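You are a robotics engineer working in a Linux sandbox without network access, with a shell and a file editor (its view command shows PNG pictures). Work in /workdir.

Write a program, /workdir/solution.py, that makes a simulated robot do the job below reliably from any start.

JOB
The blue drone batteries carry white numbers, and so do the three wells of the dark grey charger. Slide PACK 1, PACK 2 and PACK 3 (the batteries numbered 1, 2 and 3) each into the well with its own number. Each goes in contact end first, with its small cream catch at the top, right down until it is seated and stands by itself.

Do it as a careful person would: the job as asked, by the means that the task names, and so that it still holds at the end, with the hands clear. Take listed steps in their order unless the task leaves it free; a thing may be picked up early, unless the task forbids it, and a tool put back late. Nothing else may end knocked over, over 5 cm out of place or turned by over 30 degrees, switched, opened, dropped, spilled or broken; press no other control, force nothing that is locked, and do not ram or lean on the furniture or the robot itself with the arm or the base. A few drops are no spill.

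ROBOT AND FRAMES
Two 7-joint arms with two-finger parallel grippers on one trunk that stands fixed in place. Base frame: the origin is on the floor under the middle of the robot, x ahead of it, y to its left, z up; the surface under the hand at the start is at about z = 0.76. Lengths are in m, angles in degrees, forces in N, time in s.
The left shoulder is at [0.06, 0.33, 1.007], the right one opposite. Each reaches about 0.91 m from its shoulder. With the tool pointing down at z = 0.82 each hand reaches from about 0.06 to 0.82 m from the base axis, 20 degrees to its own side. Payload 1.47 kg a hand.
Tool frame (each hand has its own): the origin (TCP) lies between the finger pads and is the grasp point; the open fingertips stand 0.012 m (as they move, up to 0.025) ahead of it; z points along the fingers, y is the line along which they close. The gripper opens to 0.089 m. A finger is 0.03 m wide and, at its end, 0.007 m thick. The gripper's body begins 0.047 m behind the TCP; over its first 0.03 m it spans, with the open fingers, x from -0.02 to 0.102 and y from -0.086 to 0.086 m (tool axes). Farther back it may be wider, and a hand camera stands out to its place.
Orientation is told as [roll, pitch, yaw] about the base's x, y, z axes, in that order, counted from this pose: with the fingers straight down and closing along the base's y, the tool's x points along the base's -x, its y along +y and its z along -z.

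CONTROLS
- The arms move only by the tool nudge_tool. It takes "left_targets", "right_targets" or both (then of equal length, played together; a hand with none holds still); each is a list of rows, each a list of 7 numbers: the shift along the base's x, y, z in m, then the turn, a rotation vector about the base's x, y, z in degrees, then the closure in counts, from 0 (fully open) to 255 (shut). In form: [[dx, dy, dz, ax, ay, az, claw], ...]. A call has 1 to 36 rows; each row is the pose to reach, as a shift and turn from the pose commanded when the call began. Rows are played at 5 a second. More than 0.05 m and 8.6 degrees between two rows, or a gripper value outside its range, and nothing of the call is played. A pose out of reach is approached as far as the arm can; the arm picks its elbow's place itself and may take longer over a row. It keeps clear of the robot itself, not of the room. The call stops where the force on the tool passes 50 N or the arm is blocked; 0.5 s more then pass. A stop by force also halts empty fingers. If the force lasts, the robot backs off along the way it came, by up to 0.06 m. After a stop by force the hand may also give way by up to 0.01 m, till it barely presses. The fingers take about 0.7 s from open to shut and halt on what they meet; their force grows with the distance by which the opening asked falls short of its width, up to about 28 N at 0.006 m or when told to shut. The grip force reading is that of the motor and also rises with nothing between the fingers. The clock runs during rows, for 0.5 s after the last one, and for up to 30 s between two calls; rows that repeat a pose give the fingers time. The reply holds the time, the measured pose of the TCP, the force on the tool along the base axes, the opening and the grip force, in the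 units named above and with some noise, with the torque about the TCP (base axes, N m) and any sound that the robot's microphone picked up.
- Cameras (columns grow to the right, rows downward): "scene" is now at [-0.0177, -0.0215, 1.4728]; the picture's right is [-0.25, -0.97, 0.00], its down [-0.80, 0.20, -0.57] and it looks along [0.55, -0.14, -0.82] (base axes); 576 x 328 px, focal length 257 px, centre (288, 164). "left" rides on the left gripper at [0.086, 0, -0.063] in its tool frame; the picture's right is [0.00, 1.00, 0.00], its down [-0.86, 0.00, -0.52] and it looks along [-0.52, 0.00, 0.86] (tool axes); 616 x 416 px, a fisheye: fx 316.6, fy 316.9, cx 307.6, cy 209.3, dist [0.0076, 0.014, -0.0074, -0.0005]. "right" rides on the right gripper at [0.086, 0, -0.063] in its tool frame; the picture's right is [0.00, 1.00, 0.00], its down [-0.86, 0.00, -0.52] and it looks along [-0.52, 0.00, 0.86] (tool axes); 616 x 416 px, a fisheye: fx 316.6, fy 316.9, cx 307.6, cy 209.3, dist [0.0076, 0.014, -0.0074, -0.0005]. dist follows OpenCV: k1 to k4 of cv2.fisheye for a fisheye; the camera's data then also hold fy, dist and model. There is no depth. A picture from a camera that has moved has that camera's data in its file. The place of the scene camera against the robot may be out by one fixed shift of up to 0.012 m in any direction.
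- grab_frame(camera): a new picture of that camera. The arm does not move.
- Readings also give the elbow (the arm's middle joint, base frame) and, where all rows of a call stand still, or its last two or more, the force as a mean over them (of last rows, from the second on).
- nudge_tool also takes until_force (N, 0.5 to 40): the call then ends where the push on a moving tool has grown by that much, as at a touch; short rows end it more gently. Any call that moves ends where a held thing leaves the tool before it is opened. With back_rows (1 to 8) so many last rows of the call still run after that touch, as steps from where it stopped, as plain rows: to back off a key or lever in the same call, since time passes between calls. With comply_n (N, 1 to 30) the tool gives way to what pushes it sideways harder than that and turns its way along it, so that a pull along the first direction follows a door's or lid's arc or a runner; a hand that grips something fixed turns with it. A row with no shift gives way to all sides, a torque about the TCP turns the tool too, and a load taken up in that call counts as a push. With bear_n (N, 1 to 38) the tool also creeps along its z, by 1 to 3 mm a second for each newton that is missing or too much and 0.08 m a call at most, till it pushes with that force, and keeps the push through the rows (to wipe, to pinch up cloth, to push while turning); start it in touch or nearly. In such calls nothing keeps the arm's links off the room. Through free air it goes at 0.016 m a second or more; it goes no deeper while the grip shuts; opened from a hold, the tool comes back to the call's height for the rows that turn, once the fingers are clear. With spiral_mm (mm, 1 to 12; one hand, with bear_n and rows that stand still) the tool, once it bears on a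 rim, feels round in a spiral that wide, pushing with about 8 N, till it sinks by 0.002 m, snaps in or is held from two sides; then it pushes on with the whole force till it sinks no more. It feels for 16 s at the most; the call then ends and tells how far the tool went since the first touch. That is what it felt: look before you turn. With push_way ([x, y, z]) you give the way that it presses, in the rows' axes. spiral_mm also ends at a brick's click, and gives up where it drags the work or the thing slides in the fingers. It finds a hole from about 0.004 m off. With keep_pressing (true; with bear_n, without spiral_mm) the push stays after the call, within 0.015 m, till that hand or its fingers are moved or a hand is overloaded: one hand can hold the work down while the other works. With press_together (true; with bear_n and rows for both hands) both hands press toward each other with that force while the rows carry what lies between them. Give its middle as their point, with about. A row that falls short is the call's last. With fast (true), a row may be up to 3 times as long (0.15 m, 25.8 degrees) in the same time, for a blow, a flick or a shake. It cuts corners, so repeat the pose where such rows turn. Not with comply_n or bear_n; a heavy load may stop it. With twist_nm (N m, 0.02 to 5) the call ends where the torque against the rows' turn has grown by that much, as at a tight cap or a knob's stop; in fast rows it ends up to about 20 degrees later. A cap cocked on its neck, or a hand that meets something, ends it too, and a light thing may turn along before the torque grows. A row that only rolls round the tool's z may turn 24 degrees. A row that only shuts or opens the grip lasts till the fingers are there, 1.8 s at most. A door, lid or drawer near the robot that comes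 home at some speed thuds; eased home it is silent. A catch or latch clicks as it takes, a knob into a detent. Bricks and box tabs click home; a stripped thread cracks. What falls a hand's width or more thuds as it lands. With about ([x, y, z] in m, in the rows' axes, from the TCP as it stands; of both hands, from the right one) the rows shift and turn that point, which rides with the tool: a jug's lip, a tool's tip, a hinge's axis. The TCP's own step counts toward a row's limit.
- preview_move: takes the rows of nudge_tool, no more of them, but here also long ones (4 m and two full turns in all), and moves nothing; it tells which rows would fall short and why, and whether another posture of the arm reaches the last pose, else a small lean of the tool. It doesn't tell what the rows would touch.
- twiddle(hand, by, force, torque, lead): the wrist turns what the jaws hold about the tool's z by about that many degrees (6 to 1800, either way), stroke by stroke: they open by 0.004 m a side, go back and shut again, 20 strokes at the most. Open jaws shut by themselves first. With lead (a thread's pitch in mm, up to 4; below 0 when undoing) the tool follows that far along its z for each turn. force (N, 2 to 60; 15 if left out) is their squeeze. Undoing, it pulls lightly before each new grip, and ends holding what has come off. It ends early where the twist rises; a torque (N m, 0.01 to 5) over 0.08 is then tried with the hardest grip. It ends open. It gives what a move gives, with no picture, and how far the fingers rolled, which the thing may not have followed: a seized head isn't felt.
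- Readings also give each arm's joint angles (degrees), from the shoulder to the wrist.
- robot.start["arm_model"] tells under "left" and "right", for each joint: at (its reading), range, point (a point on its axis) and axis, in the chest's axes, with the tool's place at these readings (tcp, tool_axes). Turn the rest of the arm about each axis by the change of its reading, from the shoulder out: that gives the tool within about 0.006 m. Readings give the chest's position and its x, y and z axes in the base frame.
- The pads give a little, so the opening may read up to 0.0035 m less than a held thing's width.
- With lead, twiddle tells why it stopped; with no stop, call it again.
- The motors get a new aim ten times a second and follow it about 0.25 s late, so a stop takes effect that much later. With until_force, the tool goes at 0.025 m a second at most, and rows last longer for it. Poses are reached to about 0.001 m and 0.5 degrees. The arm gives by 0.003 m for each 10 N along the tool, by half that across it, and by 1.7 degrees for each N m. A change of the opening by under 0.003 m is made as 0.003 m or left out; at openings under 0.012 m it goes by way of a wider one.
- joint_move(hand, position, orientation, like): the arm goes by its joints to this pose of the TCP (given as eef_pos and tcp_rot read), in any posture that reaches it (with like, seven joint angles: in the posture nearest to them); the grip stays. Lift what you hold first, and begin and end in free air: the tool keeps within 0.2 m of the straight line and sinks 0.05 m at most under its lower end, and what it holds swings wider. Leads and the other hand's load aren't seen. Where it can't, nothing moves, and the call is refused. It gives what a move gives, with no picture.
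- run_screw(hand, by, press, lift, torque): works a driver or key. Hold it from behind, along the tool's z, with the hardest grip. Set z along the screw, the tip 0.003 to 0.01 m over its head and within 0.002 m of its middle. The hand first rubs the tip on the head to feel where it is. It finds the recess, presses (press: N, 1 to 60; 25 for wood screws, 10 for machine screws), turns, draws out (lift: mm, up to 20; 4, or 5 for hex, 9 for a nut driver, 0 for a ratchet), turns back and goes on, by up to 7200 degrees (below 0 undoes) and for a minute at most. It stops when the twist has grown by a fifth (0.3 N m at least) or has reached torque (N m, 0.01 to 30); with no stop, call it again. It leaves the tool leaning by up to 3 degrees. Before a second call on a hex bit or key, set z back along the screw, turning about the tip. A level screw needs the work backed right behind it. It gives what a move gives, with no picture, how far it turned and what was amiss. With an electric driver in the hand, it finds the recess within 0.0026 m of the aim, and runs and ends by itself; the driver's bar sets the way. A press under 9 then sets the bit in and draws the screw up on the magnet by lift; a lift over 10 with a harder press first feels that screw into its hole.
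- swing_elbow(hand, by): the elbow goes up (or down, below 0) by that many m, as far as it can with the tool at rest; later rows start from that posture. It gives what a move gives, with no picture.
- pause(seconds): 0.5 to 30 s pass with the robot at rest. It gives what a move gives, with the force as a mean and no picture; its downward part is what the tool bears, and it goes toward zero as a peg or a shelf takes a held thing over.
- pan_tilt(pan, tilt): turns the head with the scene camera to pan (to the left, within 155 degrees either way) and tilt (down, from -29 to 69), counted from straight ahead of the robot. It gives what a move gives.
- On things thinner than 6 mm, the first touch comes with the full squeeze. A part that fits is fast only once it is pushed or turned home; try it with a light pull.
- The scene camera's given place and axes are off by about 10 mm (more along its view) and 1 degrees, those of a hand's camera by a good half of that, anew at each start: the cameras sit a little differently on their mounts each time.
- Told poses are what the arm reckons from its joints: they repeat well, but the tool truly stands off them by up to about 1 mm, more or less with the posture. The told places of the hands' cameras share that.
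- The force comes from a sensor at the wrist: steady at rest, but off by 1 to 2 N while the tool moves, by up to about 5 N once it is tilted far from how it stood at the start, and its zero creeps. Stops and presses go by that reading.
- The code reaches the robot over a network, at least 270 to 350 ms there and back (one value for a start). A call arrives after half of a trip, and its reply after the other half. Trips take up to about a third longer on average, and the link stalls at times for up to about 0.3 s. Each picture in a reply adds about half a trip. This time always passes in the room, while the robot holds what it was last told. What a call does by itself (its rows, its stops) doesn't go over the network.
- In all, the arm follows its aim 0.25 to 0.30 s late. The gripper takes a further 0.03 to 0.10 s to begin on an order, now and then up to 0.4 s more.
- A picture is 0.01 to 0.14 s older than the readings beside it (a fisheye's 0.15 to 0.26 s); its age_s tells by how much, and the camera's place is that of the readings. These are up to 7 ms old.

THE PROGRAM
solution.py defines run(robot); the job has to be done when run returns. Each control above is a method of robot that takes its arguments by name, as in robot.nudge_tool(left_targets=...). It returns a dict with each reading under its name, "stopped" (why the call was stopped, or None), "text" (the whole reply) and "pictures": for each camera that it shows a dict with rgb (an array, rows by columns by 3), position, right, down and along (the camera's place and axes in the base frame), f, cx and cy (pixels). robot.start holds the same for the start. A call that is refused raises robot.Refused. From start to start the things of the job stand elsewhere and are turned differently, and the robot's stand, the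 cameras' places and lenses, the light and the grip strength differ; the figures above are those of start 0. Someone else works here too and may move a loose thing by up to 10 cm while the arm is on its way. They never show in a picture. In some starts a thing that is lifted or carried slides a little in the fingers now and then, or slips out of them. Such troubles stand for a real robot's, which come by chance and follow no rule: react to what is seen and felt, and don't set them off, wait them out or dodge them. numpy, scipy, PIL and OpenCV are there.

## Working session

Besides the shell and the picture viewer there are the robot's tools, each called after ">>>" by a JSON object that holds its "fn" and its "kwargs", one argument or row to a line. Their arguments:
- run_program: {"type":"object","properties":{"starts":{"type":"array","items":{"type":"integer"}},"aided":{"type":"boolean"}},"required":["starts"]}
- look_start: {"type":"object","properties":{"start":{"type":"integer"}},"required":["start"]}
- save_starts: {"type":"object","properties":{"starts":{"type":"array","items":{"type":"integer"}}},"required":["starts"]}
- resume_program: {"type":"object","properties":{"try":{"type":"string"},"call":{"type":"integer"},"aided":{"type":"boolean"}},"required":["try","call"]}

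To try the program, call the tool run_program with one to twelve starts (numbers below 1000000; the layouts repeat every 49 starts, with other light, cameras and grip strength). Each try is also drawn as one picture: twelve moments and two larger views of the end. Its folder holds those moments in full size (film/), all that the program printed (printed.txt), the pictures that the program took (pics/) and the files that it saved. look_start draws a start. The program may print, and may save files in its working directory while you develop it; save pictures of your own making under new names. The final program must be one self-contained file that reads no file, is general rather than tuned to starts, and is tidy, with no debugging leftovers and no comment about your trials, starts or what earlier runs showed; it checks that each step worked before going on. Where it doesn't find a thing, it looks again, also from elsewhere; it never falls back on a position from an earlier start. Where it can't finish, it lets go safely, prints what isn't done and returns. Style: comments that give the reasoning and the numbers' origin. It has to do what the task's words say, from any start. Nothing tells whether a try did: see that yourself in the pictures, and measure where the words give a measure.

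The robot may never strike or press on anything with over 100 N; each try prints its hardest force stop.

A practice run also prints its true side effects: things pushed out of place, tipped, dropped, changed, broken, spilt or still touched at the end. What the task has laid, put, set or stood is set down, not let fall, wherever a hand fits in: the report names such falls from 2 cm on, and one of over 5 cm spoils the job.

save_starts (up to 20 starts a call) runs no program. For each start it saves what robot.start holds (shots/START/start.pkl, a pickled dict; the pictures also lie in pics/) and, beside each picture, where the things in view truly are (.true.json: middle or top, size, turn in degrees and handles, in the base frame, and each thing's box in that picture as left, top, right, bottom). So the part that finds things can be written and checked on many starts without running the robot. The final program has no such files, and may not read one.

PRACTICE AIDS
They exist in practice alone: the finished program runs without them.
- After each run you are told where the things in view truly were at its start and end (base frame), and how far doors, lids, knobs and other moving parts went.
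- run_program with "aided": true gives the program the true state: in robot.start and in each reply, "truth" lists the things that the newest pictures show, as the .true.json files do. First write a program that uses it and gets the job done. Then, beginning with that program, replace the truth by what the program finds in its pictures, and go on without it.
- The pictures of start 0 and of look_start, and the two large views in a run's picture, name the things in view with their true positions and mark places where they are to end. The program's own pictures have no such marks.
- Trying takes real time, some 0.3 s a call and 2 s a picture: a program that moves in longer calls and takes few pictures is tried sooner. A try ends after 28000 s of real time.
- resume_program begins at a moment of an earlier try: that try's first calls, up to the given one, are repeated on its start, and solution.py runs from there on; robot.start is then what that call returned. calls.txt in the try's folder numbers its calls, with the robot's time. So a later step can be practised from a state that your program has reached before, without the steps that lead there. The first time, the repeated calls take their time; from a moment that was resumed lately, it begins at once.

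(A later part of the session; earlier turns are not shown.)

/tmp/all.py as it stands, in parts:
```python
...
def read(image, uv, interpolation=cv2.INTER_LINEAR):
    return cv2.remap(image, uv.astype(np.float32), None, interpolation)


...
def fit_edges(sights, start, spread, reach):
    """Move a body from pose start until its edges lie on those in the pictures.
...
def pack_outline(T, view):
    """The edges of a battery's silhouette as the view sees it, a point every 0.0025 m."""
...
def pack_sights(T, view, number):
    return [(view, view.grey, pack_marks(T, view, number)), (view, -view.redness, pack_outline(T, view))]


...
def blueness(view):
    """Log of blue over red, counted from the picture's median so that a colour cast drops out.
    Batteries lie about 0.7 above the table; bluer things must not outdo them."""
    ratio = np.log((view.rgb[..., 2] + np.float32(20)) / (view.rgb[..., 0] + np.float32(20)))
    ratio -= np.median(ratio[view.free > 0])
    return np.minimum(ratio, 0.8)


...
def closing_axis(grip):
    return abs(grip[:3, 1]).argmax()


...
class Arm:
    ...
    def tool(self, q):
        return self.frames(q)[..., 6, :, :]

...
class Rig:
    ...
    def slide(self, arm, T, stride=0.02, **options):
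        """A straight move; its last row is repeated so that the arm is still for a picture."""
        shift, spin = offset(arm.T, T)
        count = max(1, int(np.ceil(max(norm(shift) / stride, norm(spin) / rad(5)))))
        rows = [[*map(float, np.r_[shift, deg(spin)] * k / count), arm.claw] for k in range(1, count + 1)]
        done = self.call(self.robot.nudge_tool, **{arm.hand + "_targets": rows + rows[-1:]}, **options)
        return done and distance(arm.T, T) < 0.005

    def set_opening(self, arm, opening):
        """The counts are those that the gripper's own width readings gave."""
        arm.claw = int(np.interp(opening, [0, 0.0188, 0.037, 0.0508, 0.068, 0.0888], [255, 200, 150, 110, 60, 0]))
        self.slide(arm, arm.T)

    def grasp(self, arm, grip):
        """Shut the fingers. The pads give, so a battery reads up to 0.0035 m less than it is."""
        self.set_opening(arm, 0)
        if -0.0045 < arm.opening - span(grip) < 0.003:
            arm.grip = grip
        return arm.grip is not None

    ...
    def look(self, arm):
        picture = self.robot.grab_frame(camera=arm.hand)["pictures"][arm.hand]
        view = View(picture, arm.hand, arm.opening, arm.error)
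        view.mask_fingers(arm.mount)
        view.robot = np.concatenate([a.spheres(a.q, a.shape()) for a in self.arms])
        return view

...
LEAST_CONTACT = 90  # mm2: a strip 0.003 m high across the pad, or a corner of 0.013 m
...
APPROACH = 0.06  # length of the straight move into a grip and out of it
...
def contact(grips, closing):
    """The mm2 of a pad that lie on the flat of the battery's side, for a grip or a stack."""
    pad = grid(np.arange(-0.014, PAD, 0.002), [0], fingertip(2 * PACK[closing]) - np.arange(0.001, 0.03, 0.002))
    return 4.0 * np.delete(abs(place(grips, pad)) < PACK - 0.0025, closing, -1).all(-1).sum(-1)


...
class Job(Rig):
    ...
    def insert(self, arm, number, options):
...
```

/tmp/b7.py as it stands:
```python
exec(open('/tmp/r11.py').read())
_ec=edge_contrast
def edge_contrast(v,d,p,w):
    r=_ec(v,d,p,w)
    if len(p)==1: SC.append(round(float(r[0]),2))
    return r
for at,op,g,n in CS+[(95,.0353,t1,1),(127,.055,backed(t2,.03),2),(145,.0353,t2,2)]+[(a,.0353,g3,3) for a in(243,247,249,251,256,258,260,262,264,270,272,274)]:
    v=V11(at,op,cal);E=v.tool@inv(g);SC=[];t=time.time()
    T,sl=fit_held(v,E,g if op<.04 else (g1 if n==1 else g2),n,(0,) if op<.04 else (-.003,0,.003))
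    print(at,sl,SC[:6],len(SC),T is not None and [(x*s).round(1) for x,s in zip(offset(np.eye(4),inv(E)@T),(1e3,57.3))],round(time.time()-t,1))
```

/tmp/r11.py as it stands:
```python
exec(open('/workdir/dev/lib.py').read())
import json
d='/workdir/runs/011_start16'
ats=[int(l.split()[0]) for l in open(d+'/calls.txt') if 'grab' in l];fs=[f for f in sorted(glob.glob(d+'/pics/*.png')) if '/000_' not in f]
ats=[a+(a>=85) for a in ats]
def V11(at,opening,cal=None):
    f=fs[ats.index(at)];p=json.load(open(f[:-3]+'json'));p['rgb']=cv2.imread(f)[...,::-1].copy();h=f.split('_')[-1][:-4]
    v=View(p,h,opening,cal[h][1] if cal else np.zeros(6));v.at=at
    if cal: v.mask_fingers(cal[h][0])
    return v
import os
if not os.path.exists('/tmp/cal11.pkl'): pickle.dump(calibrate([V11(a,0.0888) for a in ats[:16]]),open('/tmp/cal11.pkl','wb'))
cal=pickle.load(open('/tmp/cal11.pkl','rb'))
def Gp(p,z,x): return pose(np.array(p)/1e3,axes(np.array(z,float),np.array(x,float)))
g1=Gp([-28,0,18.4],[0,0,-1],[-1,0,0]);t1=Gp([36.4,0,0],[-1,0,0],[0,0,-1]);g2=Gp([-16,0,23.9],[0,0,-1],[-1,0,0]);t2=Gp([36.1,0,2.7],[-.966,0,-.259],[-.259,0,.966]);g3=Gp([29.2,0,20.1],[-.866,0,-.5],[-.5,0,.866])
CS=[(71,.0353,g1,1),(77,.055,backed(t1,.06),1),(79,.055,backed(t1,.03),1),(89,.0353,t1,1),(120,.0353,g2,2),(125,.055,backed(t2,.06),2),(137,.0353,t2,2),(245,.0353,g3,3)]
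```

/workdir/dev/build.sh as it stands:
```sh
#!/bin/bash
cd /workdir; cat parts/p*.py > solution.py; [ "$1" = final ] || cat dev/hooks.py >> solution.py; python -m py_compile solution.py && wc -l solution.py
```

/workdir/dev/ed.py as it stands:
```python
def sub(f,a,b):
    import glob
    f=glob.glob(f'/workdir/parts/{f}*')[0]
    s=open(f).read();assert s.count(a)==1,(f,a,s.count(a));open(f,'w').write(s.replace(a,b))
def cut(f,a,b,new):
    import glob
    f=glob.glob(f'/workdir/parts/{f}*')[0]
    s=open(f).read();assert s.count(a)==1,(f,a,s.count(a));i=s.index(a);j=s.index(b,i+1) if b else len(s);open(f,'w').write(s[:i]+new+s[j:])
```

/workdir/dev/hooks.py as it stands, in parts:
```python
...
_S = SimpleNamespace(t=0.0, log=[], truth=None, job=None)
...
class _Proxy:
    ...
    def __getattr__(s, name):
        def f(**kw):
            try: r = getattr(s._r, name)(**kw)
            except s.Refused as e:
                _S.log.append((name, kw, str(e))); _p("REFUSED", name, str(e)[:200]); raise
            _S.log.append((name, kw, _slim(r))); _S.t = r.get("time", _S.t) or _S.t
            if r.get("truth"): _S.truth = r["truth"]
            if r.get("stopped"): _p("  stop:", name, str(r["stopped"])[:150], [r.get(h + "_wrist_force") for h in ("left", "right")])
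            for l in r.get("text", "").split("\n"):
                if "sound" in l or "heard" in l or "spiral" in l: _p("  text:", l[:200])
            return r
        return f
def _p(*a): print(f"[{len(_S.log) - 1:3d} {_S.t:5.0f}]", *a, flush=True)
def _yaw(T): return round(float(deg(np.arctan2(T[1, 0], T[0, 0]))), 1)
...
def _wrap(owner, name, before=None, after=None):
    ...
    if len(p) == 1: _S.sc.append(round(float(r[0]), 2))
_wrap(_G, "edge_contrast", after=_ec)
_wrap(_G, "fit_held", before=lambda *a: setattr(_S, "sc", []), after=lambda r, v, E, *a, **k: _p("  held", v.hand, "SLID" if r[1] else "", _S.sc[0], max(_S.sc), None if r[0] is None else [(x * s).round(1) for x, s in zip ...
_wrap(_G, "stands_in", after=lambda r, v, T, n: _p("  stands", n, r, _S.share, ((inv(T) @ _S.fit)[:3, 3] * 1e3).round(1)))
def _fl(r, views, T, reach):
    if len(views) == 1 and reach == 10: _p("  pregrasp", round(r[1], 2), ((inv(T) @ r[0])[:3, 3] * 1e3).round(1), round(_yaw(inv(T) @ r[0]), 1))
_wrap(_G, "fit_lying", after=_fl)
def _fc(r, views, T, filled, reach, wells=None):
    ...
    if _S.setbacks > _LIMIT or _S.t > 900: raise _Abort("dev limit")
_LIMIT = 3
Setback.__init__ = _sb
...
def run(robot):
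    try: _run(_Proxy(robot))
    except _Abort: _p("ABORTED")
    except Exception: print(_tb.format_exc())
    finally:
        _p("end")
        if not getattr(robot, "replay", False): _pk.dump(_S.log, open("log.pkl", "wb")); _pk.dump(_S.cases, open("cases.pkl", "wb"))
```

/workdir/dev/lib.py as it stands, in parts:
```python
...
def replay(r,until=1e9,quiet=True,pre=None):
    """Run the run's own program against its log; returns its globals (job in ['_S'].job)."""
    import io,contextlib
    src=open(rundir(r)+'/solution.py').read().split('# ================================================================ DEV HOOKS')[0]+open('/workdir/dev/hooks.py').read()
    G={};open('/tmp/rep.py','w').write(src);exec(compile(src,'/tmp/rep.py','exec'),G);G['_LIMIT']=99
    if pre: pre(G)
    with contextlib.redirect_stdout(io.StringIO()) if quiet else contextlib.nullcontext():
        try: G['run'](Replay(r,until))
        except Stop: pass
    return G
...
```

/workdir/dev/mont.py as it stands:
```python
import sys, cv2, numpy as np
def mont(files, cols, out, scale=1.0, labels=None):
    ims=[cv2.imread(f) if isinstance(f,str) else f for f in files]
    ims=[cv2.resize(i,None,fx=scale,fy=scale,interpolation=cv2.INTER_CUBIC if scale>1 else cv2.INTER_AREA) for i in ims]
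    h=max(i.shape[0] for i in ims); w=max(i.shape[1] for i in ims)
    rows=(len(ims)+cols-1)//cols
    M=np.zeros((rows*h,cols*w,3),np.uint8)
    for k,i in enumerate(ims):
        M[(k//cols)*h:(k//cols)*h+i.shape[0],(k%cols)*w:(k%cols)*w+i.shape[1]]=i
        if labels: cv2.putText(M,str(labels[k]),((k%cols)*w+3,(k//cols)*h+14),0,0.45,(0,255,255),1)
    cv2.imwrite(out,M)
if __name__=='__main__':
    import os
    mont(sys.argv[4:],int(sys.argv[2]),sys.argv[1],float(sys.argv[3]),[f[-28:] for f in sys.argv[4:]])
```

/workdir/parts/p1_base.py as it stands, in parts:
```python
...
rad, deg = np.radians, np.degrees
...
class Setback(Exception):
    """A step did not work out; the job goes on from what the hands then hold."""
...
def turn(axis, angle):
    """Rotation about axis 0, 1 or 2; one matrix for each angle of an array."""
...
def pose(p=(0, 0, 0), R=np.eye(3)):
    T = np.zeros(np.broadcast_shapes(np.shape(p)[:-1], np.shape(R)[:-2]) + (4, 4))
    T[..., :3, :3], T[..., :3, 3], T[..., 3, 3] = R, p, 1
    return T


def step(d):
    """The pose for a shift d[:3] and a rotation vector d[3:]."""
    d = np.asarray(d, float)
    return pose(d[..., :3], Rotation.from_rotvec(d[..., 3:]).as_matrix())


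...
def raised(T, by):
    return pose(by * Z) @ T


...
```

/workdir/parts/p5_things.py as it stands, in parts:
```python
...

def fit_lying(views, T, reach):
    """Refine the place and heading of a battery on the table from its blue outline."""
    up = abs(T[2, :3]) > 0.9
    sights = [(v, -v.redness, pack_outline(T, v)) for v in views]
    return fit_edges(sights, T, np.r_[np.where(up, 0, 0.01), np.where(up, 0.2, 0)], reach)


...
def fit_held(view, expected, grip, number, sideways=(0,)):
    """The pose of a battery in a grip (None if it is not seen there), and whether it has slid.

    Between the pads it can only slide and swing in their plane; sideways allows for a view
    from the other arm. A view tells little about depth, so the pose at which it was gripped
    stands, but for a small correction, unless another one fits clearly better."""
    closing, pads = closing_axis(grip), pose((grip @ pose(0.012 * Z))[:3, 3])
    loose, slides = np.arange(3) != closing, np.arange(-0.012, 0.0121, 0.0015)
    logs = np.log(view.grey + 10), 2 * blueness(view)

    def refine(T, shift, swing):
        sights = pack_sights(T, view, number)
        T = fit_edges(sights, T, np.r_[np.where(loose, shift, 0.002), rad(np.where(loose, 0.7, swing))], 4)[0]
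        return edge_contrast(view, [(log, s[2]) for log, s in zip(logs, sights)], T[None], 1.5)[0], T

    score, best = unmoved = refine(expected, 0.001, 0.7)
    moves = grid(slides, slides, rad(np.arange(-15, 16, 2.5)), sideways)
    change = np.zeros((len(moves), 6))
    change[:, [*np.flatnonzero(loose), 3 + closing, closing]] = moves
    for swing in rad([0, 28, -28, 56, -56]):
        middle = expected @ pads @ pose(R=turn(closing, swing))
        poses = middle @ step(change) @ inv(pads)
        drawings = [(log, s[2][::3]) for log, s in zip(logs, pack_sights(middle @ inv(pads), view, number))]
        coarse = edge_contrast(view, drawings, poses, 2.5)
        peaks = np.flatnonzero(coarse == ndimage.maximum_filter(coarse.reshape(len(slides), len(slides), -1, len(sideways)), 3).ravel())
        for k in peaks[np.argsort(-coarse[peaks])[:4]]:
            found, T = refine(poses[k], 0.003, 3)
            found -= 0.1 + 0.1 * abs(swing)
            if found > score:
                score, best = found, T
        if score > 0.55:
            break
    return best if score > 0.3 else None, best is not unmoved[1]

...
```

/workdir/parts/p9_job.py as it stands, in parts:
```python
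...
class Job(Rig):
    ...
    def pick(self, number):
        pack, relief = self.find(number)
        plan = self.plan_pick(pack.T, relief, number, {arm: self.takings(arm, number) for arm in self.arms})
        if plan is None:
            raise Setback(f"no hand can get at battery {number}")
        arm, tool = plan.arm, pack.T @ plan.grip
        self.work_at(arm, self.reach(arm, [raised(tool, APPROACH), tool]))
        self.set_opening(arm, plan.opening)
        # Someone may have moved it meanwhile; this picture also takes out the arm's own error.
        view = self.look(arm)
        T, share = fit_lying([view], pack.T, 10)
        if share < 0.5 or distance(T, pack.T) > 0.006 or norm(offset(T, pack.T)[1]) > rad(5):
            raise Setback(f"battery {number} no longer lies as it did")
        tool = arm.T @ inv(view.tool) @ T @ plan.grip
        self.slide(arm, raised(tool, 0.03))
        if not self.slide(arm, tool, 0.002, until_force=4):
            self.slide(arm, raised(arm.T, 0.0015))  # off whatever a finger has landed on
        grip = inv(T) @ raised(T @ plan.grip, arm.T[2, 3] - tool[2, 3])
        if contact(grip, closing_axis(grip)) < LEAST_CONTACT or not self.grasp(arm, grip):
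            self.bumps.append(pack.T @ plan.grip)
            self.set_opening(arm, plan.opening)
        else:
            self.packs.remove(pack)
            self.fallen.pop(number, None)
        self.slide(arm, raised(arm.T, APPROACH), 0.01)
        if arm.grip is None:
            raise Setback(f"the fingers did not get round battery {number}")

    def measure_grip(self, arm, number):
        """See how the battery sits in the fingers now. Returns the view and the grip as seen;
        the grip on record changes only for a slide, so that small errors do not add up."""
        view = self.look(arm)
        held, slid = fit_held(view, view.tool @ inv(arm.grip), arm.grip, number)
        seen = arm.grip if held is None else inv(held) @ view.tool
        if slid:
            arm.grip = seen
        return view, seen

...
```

```bash
cd /workdir; ls -la runs/012_start1 | head -20; du -sh runs/012*; df -h . | tail -1; for s in 16 10 1; do echo == $s; grep -v "chfit\|stop: nudge\|lowered True\|grasp .* True\|meeting" runs/012_start$s/printed.txt | sed 's/array//g' | cut -c1-210 | grep -v "held [a-z]*  0\.[78]" | head -40; done
```

```text
total 1680
drwxr-xr-x  4 agent agent    4096 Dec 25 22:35 .
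drwxr-xr-x 13 agent agent    4096 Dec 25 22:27 ..
-rw-r--r--  1 agent agent    4506 Jan  1  1970 calls.txt
drwxr-xr-x  2 agent agent    4096 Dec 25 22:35 film
-rw-r--r--  1 agent agent 1583107 Jan  1  1970 film.png
drwxr-xr-x  2 agent agent    4096 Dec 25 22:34 pics
-rw-r--r--  1 agent agent    5999 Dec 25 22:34 printed.txt
-rw-r--r--  1 agent agent   99134 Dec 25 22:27 solution.py
25M	runs/012_start1
26M	runs/012_start10
25M	runs/012_start16
/dev/vda        252G  2.0G   80G   3% /
== 16
[  2     4]   route left None 0.1 s
[ 37    55]   posture off right [-10.  -0.  10.  -0.  -1.   0.   1.] [ 14.   6. -40.  98.  32.  41. -42.]
[ 47    68] calib ('left', ([ 2.5, -0.3,  9.3]), ([ 2.3, -0.4,  9.4]), ([-0.05, -0.2 ,  0.43])) ('right', ([-0.2,  0.6,  1.9]), ([-0.2,  0.7,  1.7]), ([-0.36, -0.24, -0.02]))
[ 47    68] packs (0.821,0.064,84.1,up1 s0.94 #4 0.95+0.24) (0.503,-0.455,174.3,up1 s0.91 #3 0.89+0.02) (0.700,0.089,-124.0,up1 s0.90 #3 0.90+0.06) (0.425,-0.453,177.6,up1 s0.83 #3 0.82+0.03)
[ 47    68] charger (([0.5411, 0.0728, 0.7978]), 90.3)
[ 55    88] inspected right [0.561 0.073] eye [ 0.02 -0.01  0.18] 1.9 s
[ 55    88] charger (([0.5399, 0.0706, 0.7961]), 90.1)
[ 55    88] wells {1: -0.052, 2: 0, 3: 0.052}
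[ 62    98] inspected right [ 0.503 -0.455] eye [0.01 0.02 0.18] 1.7 s
[ 62    98] packs (0.502,-0.456,174.5,up1 s0.82 #1 0.96+0.20)
[ 62    98] plan 1 right cost 3.6 fin 1.9 open 0.0490 p[-25.7   0.   21.5] z[-0.26 -0.   -0.97] x[-0.97  0.    0.26] gap 2.9 takings {'left': [0.4, 1.2], 'right': [0.4, 1.1]} 0.2 s
[ 65   105]   pregrasp 0.81 [-0.9  0.5 -0. ] 0.2
[ 70   116] SETBACK the fingers did not get round battery 1
battery 1: the fingers did not get round battery 1
[ 78   127] inspected right [ 0.502 -0.456] eye [0.01 0.02 0.18] 2.0 s
[ 78   127] packs (0.519,-0.432,172.3,up1 s0.88 #1 0.95+0.20) (0.428,-0.457,177.9,up1 s0.79 #2 0.52+0.08)
[ 78   127] plan 1 right cost 2.5 fin 1.9 open 0.0490 p[-12.   -0.   23.9] z[-0.  0. -1.] x[-1. -0.  0.] gap 6.6 takings {'left': [0.4, 1.2], 'right': [0.5, 1.0]} 1.1 s
[ 81   137]   pregrasp 0.94 [ 0.4 -1.6 -0. ] -0.2
[ 92   158]   posture off left [  3.   4.  -6.  -2. -33.   1.  27.] [ -61.  -52.   58.  132.   -2.   -1. -100.]
[101   174] insert 1 left p[36.4  0.   0. ] z[-1.  0. -0.] x[ 0. -0. -1.] 0.6
[114   197]   stands 1 True 0.75 [-0.2  0.2  0.3]
[125   214] inspected right [ 0.425 -0.453] eye [0.01 0.02 0.18] 2.1 s
[125   214] packs (0.425,-0.455,177.9,up1 s0.84 #2 0.93+0.18)
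[125   214] plan 2 right cost 4.1 fin 2.3 open 0.0430 p[-8.   0.  23.9] z[-0. -0. -1.] x[-1. -0.  0.] gap 2.4 takings {'left': [0.8, 1.5], 'right': [0.5, 1.2]} 1.0 s
[128   222]   pregrasp 0.93 [-0.3 -0.1 -0. ] -0.2
[148   260] insert 2 left p[36.1  0.  -2.7] z[-0.97  0.    0.26] x[-0.26 -0.   -0.97] 2.1
[166   292]   stands 2 True 0.79 [-0.8  0.8 -0.4]
[179   313] inspected right [0.7   0.089] eye [-0.01  0.02  0.18] 1.8 s
[179   313] packs (0.818,0.062,84.1,up1 s0.93 #4 0.96+0.34) (0.699,0.086,-124.3,up1 s0.89 #3 0.96+0.19)
[179   313] plan 3 left cost 3.9 fin 2.7 open 0.0490 p[-24.    0.   20.9] z[-0. -0. -1.] x[ 1. -0. -0.] gap 4.9 takings {'left': [1.5, 1.8], 'right': [1.2, 1.9]} 1.1 s
[185   329]   pregrasp 0.86 [ 3.   0.7 -0. ] -0.4
[202   364] insert 3 right p[36.4  0.   0. ] z[-1.  0. -0.] x[ 0. -0. -1.] 1.4
[219   396]   stands 3 True 0.72 [-2.3  0.4  0.8]
all three batteries are seated
[221   402] end
== 10
[  2     4]   route left None 0.1 s
[  2     4]   route left None 0.1 s
[ 35    50]   posture off right [-9. -1. 10.  0. -2. -0.  1.] [ 14.   6. -40.  98.  32.  41. -42.]
[ 45    62] calib ('right', ([-4.7,  1.5,  4. ]), ([-5.9,  1. ,  3.2]), ([-1.31, -0.43,  0.34])) ('left', ([ -7.1,   2.9, -11.4]), ([ -6.5,   4.2, -10.8]), ([0.73, 0.51, 0.34]))
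[ 45    62] packs (0.785,0.233,129.0,up1 s0.90 #4 0.95+0.23) (0.783,-0.164,44.8,up1 s0.92 #3 0.89+0.03) (0.888,0.325,-169.2,up1 s0.88 #3 0.85+0.05) (0.871,-0.411,-137.3,up1 s0.81 #3 0.86+0.04)
[ 45    62] charger (([0.5805, 0.0427, 0.7965]), 135.1)
[ 52    82] inspected left [0.595 0.057] eye [0.02 0.01 0.18] 2.0 s
[ 52    82] charger (([0.5788, 0.0428, 0.7969]), 134.9)
[ 52    82] wells {1: -0.052, 2: 0, 3: 0.052}
[ 60    97] inspected right [ 0.783 -0.164] eye [ 0.01 -0.02  0.18] 1.6 s
[ 60    97] packs (0.782,-0.164,44.7,up1 s0.82 #1 0.95+0.19) (0.870,-0.406,-137.4,up1 s0.71 #4 0.46+0.02)
[ 60    97] plan 1 right cost 2.4 fin 2.0 open 0.0490 p[-14.3  -0.   21.5] z[ 0.26  0.   -0.97] x[ 0.97 -0.    0.26] gap 7.4 takings {'left': [0.5, 1.2], 'right': [0.5, 0.9]} 0.4 s
[ 63   104]   pregrasp 0.91 [ 0.1  0.5 -0. ] -0.1
[ 80   137] insert 1 left p[36.4  0.   0. ] z[-1.  0. -0.] x[ 0. -0. -1.] 0.3
[ 82   141] REFUSED joint_move it found no way there; nothing moved
[ 95   164]   stands 1 True 0.73 [-2.4  0.2  0.1]
[105   180] inspected right [ 0.871 -0.411] eye [-0.01  0.02  0.18] 2.1 s
[105   180] packs (0.871,-0.411,-137.1,up1 s0.78 #2 0.95+0.18)
[105   180] plan 2 right cost 8.3 fin 6.0 open 0.0880 p[-0.  -8.3 16.9] z[ 0.    0.71 -0.71] x[-0.    0.71  0.71] gap 8.0 takings {'left': [0.4, 1.2], 'right': [0.6, 0.9]} 0.3 s
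[108   188]   pregrasp 0.99 [ 1.3  2.2 -0. ] 0.2
[113   200] SETBACK the battery left the right hand
battery 2: the battery left the right hand
[121   210] inspected right [ 0.865 -0.407] eye [-0.01 -0.02  0.23] 1.7 s
[121   210] packs (0.862,-0.390,-156.7,up1 s0.74 #2 0.92+0.14) (0.910,-0.434,-136.6,up-1 s0.62 #1 0.00+0.00)
[121   210] plan 2 right cost 4.3 fin 1.9 open 0.0490 p[-14.7  -0.   21.9] z[-0.71  0.   -0.71] x[-0.71 -0.    0.71] gap 2.8 takings {'left': [0.4, 1.2], 'right': [0.5, 0.9]} 0.5 s
[124   219]   pregrasp 0.96 [ 0.4 -0.9 -0. ] 0.1
[131   234]   held right SLID 0.73 0.87 [([-1.2,  0.1, -4.5]), ([0. , 5.5, 0.5])]
[137   243]   held left SLID 0.17 0.77 [([1.7, 0.1, 7.3]), ([-0.2, -4.4, -0. ])]
[143   255] insert 2 left p[36.4  0.   0. ] z[-1.  0. -0.] x[ 0. -0. -1.] 0.2
[157   279]   stands 2 True 0.69 [-2.2  0.8  1.6]
[165   290] inspected left [0.888 0.325] eye [0.   0.02 0.18] 1.8 s
[165   290] packs (0.885,0.324,-169.4,up1 s0.89 #3 0.96+0.18)
[165   290] plan 3 left cost 4.3 fin 1.6 open 0.0490 p[25.2  0.  19.2] z[-0.87 -0.   -0.5 ] x[-0.5   0.    0.87] gap 3.0 takings {'left': [0.8, 1.0], 'right': [1.2, 1.4]} 0.3 s
[166   296]   posture off left [ -1.  -0.   3.   0.   8.   0. -10.] [ 25.  62. -37.  84. -13. -17.  48.]
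[168   298]   pregrasp 0.96 [-0.5  0.1 -0. ] 0.1
[172   308] insert 3 left p[25.2  0.  18.9] z[-0.87 -0.   -0.5 ] x[-0.5   0.    0.87] 1.7
[186   331]   stands 3 True 0.71 [ 1.2  0.5 -1.7]
all three batteries are seated
[187   334] end
== 1
[  2     4]   route left None 0.0 s
[  2     4]   route left 4 0.0 s
[ 16    28]   posture off left [-9. -0.  9. -0. -1. -0.  1.] [ 14.   6. -40.  98.  32.  41. -42.]
[ 38    59]   posture off right [-9. -1. 10.  0. -2. -1.  1.] [ 14.   6. -40.  98.  32.  41. -42.]
[ 48    71] calib ('right', ([ 2.7,  0.5, -0.9]), ([ 2.3,  0.1, -1.6]), ([-0.08,  0.37, -0.11])) ('left', ([-4.9,  3. , -6.8]), ([-4.7,  3.4, -6.1]), ([0.28, 0.44, 0.02]))
[ 48    71] packs (0.531,-0.260,-96.1,up1 s0.93 #4 0.97+0.25) (0.438,-0.083,-83.1,up1 s0.91 #3 0.88+0.06) (0.852,0.258,-4.9,up1 s0.86 #4 0.87+0.01) (0.930,0.256,-2.7,up1 s0.82 #4 0.86+0.02)
[ 48    71] charger (([ 0.8118, -0.2707,  0.7952]), -90.3)
[ 55    90] inspected right [ 0.792 -0.271] eye [-0.02  0.01  0.18] 1.8 s
[ 55    90] charger (([ 0.8097, -0.2705,  0.7962]), -90.2)
[ 55    90] wells {1: -0.052, 2: 0, 3: 0.052}
[ 62   101] inspected right [ 0.438 -0.083] eye [-0.02  0.    0.18] 1.9 s
[ 62   101] packs (0.434,-0.085,-83.3,up1 s0.88 #3 0.96+0.20)
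[ 71   119] inspected left [0.852 0.258] eye [-0.01 -0.02  0.18] 1.9 s
[ 71   119] packs (0.926,0.256,-2.2,up1 s0.84 #2 0.92+0.14) (0.847,0.258,-5.7,up1 s0.62 #1 0.94+0.17)
[ 71   119] plan 1 left cost 10.6 fin 4.2 open 0.0490 p[-20.2  -0.   25.2] z[ 0.5   0.   -0.87] x[ 0.87 -0.    0.5 ] gap -0.0 takings {'left': [], 'right': [1.9, 2.3]} 0.2 s
[ 74   126]   pregrasp 0.87 [ 1.6  0.4 -0. ] -0.1
[ 91   159] insert 1 right p[36.1  0.   2.7] z[-0.97  0.   -0.26] x[-0.26  0.    0.97] 2.4
[108   187]   stands 1 True 0.8 [-1.4  0.   0.1]
[119   206] inspected left [0.926 0.256] eye [-0.05 -0.02  0.18] 2.1 s
[119   206] packs (0.927,0.256,-2.2,up1 s0.83 #2 0.91+0.14)
[119   206] plan 2 left cost 9.8 fin 3.4 open 0.0400 p[-21.3   0.   24.4] z[ 0.71 -0.   -0.71] x[0.71 0.   0.71] gap 1.4 takings {'left': [], 'right': [1.9, 2.4]} 0.2 s
[122   213]   pregrasp 0.95 [ 0.2 -0.  -0. ] 0.1
[129   228]   held left  0.93 0.93 [([ 1.3, -0. , -1.6]), ([ 0. ,  0.3, -0.3])]
[139   248] insert 2 right p[35.   0.   5.2] z[-0.87  0.   -0.5 ] x[-0.5   0.    0.87] 1.8
[145   259]   held right  0.91 0.92 [([ 0.1,  0. , -0.7]), ([0.1, 0.6, 0.4])]
[156   278]   stands 2 True 0.81 [-0.8 -0.4 -0.2]
[164   288] inspected right [ 0.434 -0.085] eye [-0.02  0.    0.18] 2.2 s
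[164   288] packs (0.434,-0.085,-83.2,up1 s0.88 #3 0.95+0.19) (0.527,-0.257,-96.2,up1 s0.68 #4 0.49+0.21)
[164   288] plan 3 left cost 5.1 fin 3.9 open 0.0490 p[-22.3   0.   21.5] z[ 0.26 -0.   -0.97] x[-0.97 -0.   -0.26] gap 3.7 takings {'left': [], 'right': [2.2, 2.4]} 2.2 s
[170   306]   pregrasp 0.9 [ 0.1  1.7 -0. ] 0.2
[187   339] insert 3 right p[35.   0.   5.2] z[-0.87  0.   -0.5 ] x[-0.5   0.    0.87] 2.7
[202   367]   stands 3 True 0.78 [-1.2 -0.1 -0.5]
all three batteries are seated
[204   373] end
```

View /workdir/runs/012_start1/film.png

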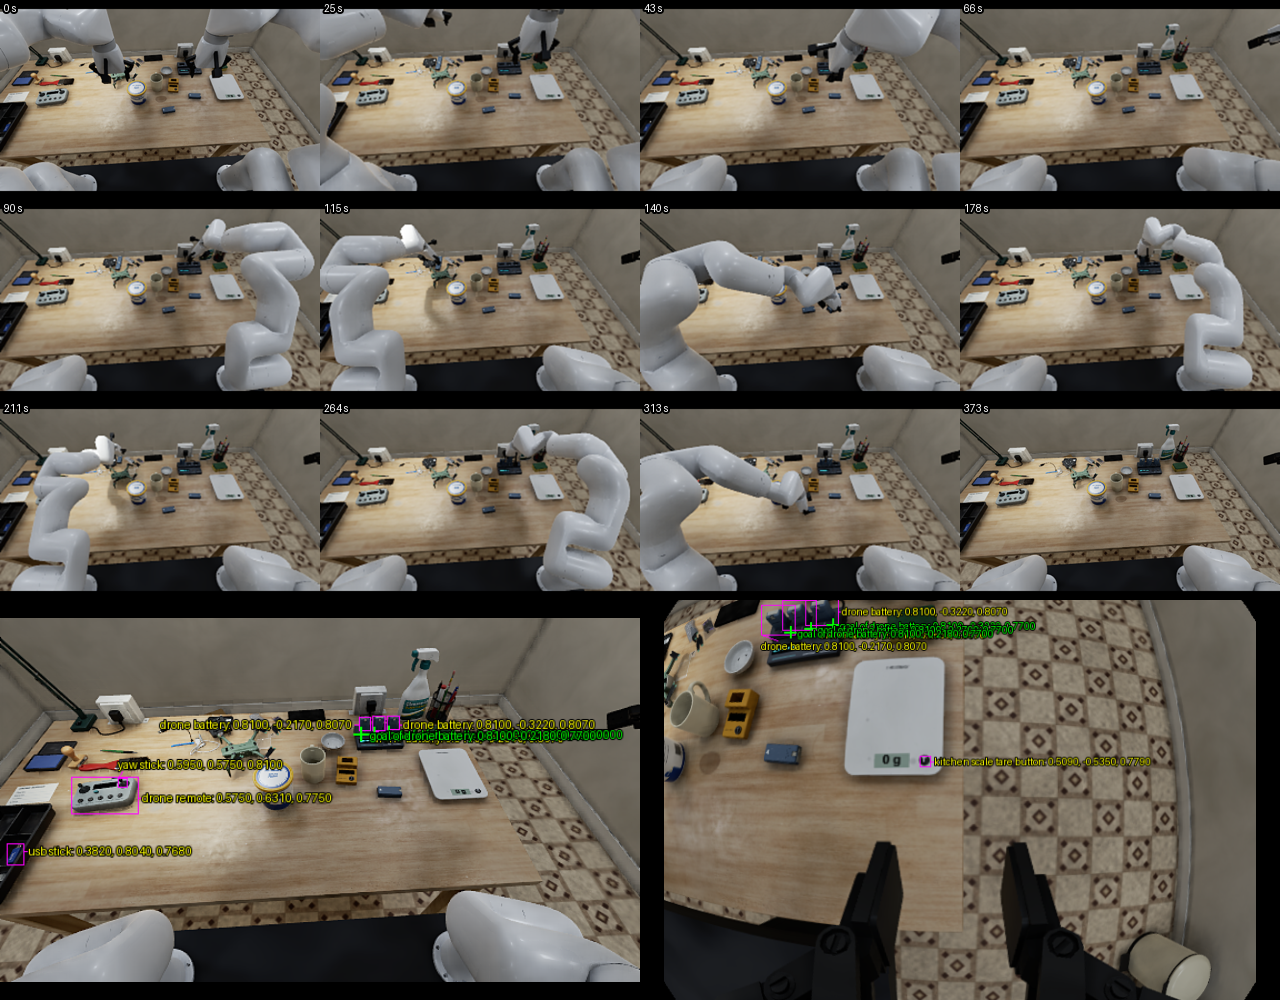

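```bash
cd /workdir; sed -n 60,75p runs/012_start16/calls.txt; ls runs/012_start16/pics | grep png | sed -n 22,30p | tr '\n' ' '; sed -n 106,116p runs/012_start10/calls.txt; grep -n "grasp\|stop" runs/012_start10/printed.txt | cut -c1-150 | head; grep -n "grasp\|stop" runs/012_start16/printed.txt | cut -c1-150 | head -4; python - <<'E'
import glob,sys
sys.path.insert(0,'/workdir/dev')
from mont import mont
def P(d,ats):
    A=[int(l.split()[0]) for l in open(d+'/calls.txt') if 'grab' in l];fs=[f for f in sorted(glob.glob(d+'/pics/*.png')) if '/000_' not in f];print(len(A),len(fs))
    return [fs[min(range(len(A)),key=lambda k:abs(A[k]-a))] for a in ats]
f=P('/workdir/runs/012_start16',[62,65,78])+P('/workdir/runs/012_start10',[104,107,120])
mont(f,3,'/workdir/v/a.png',1.0)
E
```

```text
60 96.5 s grab_frame
61 98.1 s nudge_tool
62 98.5 s grab_frame
63 103.7 s joint_move
64 105.4 s nudge_tool
65 105.7 s grab_frame
66 107.5 s nudge_tool
67 110.7 s nudge_tool
68 112.1 s nudge_tool
69 113.5 s nudge_tool
70 116.0 s nudge_tool
71 119.7 s joint_move
72 121.5 s nudge_tool
73 122.8 s nudge_tool
74 123.1 s grab_frame
75 124.9 s nudge_tool
068_right.png 072_right.png 074_right.png 077_right.png 081_right.png 092_right.png 094_right.png 097_right.png 101_right.png 106 188.5 s nudge_tool
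107 188.9 s grab_frame
108 190.7 s nudge_tool
109 194.8 s nudge_tool
110 196.5 s nudge_tool
111 198.6 s nudge_tool
112 199.9 s pause
113 202.8 s joint_move
114 204.7 s nudge_tool
115 206.0 s nudge_tool
116 206.4 s grab_frame
13:[ 63   104]   pregrasp 0.91 [ 0.1  0.5 -0. ] -0.1
14:[ 66   112]   grasp right True 0.0353
19:[ 78   134]   grasp left True 0.0353
26:[ 91   159]   stop: nudge_tool stopped in row 15 (left hand): the force on the tool changed by as much as was asked; the commanded pose now lies on
32:[108   188]   pregrasp 0.99 [ 1.3  2.2 -0. ] 0.2
33:[111   196]   grasp right True 0.0739
34:[112   199]   stop: nudge_tool stopped in row 7 (right hand): the held thing left the tool; the commanded pose is now the measured one [[0.2, -0.2,
40:[124   219]   pregrasp 0.96 [ 0.4 -0.9 -0. ] 0.1
41:[127   226]   grasp right True 0.0353
46:[141   252]   grasp left True 0.0353
12:[ 65   105]   pregrasp 0.81 [-0.9  0.5 -0. ] 0.2
13:[ 67   111]   stop: nudge_tool stopped in row 12 (right hand): the force on the tool changed by as much as was asked; the commanded pose now lies o
19:[ 81   137]   pregrasp 0.94 [ 0.4 -1.6 -0. ] -0.2
20:[ 84   145]   grasp right True 0.0353
54 54
51 51
```

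View /workdir/v/a.png

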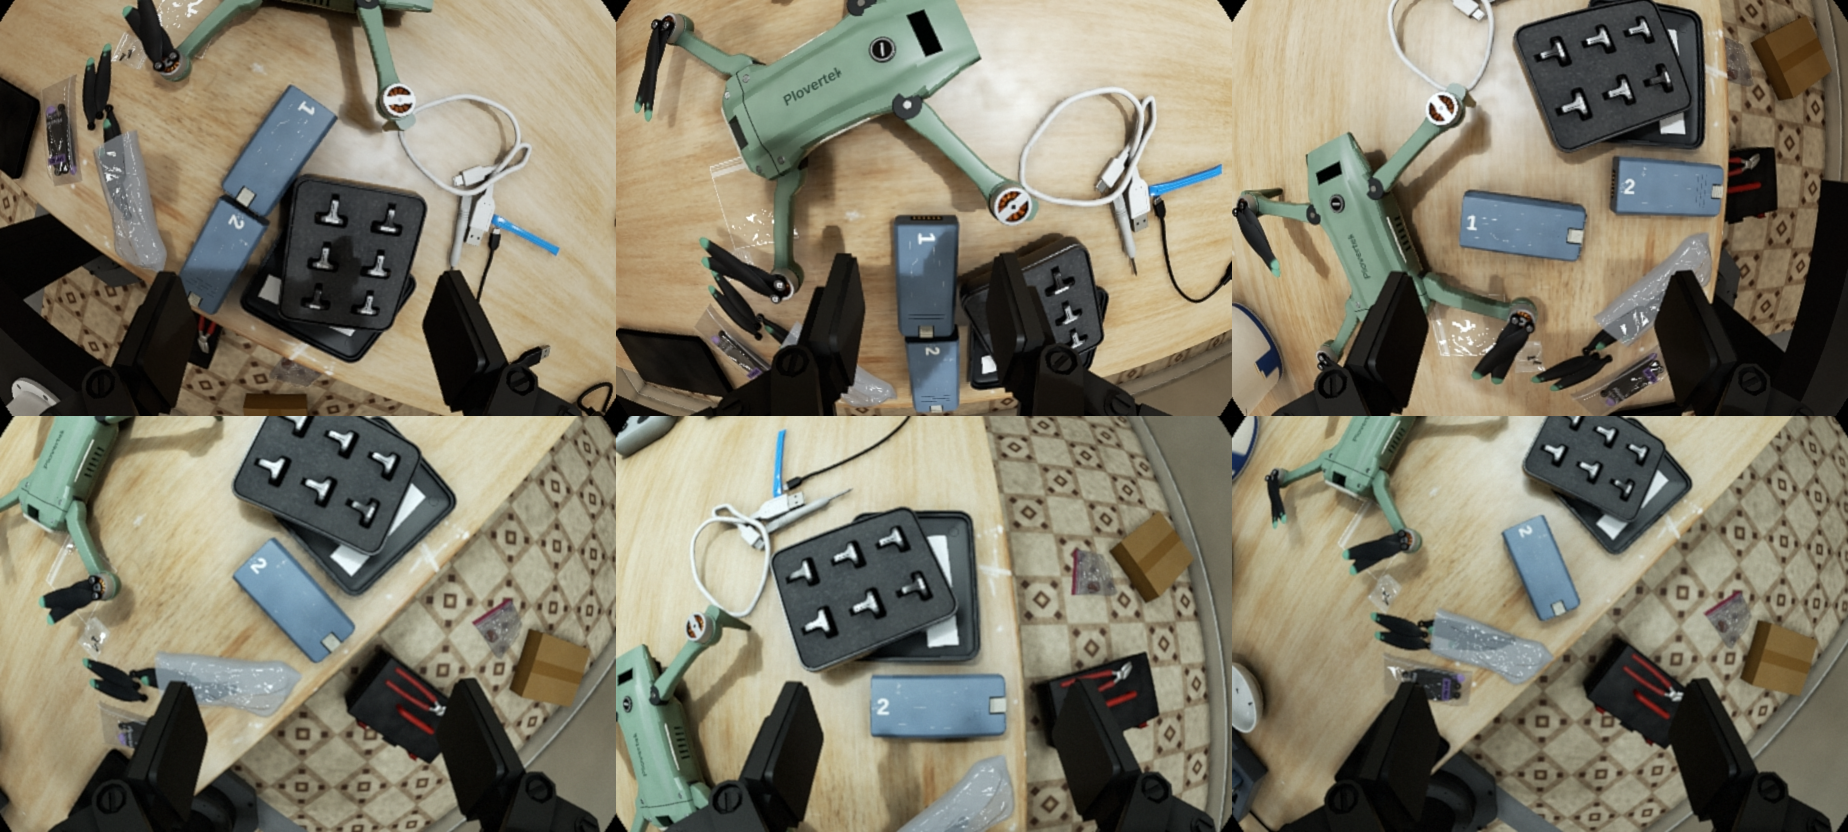

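```bash
cd /workdir; cat > /tmp/c3.py <<'E'
exec(open('/workdir/dev/ed.py').read())
sub('p5','''def fit_lying(views, T, reach):
    """Refine the place and heading of a battery on the table from its blue outline."""
    up = abs(T[2, :3]) > 0.9
    sights = [(v, -v.redness, pack_outline(T, v)) for v in views]
''','''def pack_contrast(view, poses, number, width=1.5, every=1):
    """How well a battery shows at each of some like poses: about 0.8 where it really is."""
    logs, sights = (np.log(view.grey + 10), 2 * blueness(view)), pack_sights(poses[len(poses) // 2], view, number)
    return edge_contrast(view, [(log, edges[::every]) for log, (_, _, edges) in zip(logs, sights)], poses, width)


def fit_lying(views, T, reach):
    """Refine the place and heading of a battery on the table from its blue outline."""
    up = abs(T[2, :3]) > 0.9
    sights = [(v, -v.redness, pack_outline(T, v)) for v in views]
''')
cut('p5','''    logs = np.log(view.grey + 10), 2 * blueness(view)

''','''    score, best = unmoved''','''
    def refine(T, shift, swing):
        spread = np.r_[np.where(loose, shift, 0.002), rad(np.where(loose, 0.7, swing))]
        T = fit_edges(pack_sights(T, view, number), T, spread, 4)[0]
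        return pack_contrast(view, T[None], number)[0], T

''')
cut('p5','''        middle = expected @ pads @ pose(R=turn(closing, swing))''','''        for k in peaks''','''        poses = expected @ pads @ pose(R=turn(closing, swing)) @ step(change) @ inv(pads)
        coarse = pack_contrast(view, poses, number, 2.5, 3)
        tops = ndimage.maximum_filter(coarse.reshape(len(slides), len(slides), -1, len(sideways)), 3)
        peaks = np.flatnonzero(coarse == tops.ravel())
''')
cut('p9','''        grip = inv(T) @ raised(T @ plan.grip''','''    def measure_grip''','''        grip = inv(T) @ raised(T @ plan.grip, arm.T[2, 3] - tool[2, 3])
        view = self.look(arm)
        seen = fit_edges(pack_sights(view.tool @ inv(grip), view, number), view.tool @ inv(grip), [0.0015] * 3 + [rad(1)] * 3, 6)[0]
        if pack_contrast(view, seen[None], number)[0] > 0.45:  # it lies between the fingers
            if contact(grip, closing_axis(grip)) < LEAST_CONTACT or not self.grasp(arm, grip):
                self.set_opening(arm, plan.opening)
        if arm.grip is None:
            self.bumps.append(pack.T @ plan.grip)
        else:
            self.packs.remove(pack)
            self.fallen.pop(number, None)
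        self.slide(arm, raised(arm.T, APPROACH), 0.01)
        if arm.grip is None:
            raise Setback(f"the fingers did not get round battery {number}")

''')
h=open('/workdir/dev/hooks.py').read()
h=h.replace('''def _p(*a): print(f"[{len(_S.log) - 1:3d} {_S.t:5.0f}]", *a, flush=True)''','''_S.lines = []
def _p(*a): _S.lines.append(" ".join([f"[{len(_S.log) - 1:3d} {_S.t:4.0f}]", *map(str, a)]).replace("array", ""))''')
h=h.replace('''if not getattr(robot, "replay", False): _pk''','''if type(robot).__name__ == "Replay": print(*_S.lines, sep="\\n")
        else: open("dev.txt", "w").write("\\n".join(_S.lines) + "\\n"); _pk''')
h=h.replace('str(r["stopped"])[:150]','str(r["stopped"])[11:75]')
h=h.replace('except _Abort: _p("ABORTED")','except _Abort: print("ABORTED")')
h=h.replace('''_wrap(_G, "edge_contrast", after=_ec)''','''_wrap(_G, "edge_contrast", after=_ec)
def _pc(r, v, poses, *a):
    import sys
    if sys._getframe(2).f_code.co_name == "pick": _p("  between", round(float(r[0]), 2), ((inv(poses[0]) @ v.tool)[:3, 3] * 1e3).round(1))
_wrap(_G, "pack_contrast", after=_pc)
_S.sc = []''')
h=h.replace('_LIMIT = 3','_LIMIT = 5')
open('/workdir/dev/hooks.py','w').write(h)
E
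python /tmp/c3.py; dev/build.sh; python /tmp/b7.py | head -8 | cut -c1-120
```

```text
1888 solution.py
71 False [0.74, 0.74, 0.74, 0.73, 0.74] 5 [array([ 0.7, -0. , -0.6]), array([-0.9,  0.3,  0. ])] 0.1
77 True [0.28, 0.78, 0.77, 0.77, 0.78] 5 [array([-2.7,  2.7,  5.8]), array([-0.1, -2.7, -0.6])] 0.2
79 True [0.17, 0.71, 0.71, 0.71, 0.47] 5 [array([-2.6,  3.2,  7.1]), array([-0.4, -2.9, -0.3])] 0.2
89 True [0.28, 0.85, 0.85, 0.56, 0.85] 5 [array([-2.7,  0.3,  7.1]), array([-0.8, -2.8, -0.3])] 0.1
120 False [0.69, 0.71, 0.71, 0.49, 0.69] 5 [array([ 0.7, -0. , -0.7]), array([-0.5,  0.2,  0.1])] 0.1
125 True [0.24, 0.75, 0.75, 0.75, 0.69] 5 [array([-6.8,  1. ,  3.7]), array([-0.4, -2.3,  0.2])] 0.2
137 False [0.79, 0.79, 0.79, 0.79, 0.79] 5 [array([-0.5, -0.1, -0.9]), array([-0.2, -0.7, -0. ])] 0.1
245 False [0.83, 0.89, 0.78, 0.78, 0.61] 5 [array([ 1.3, -0. ,  0.9]), array([-0.1,  0.8,  0. ])] 0.1
```

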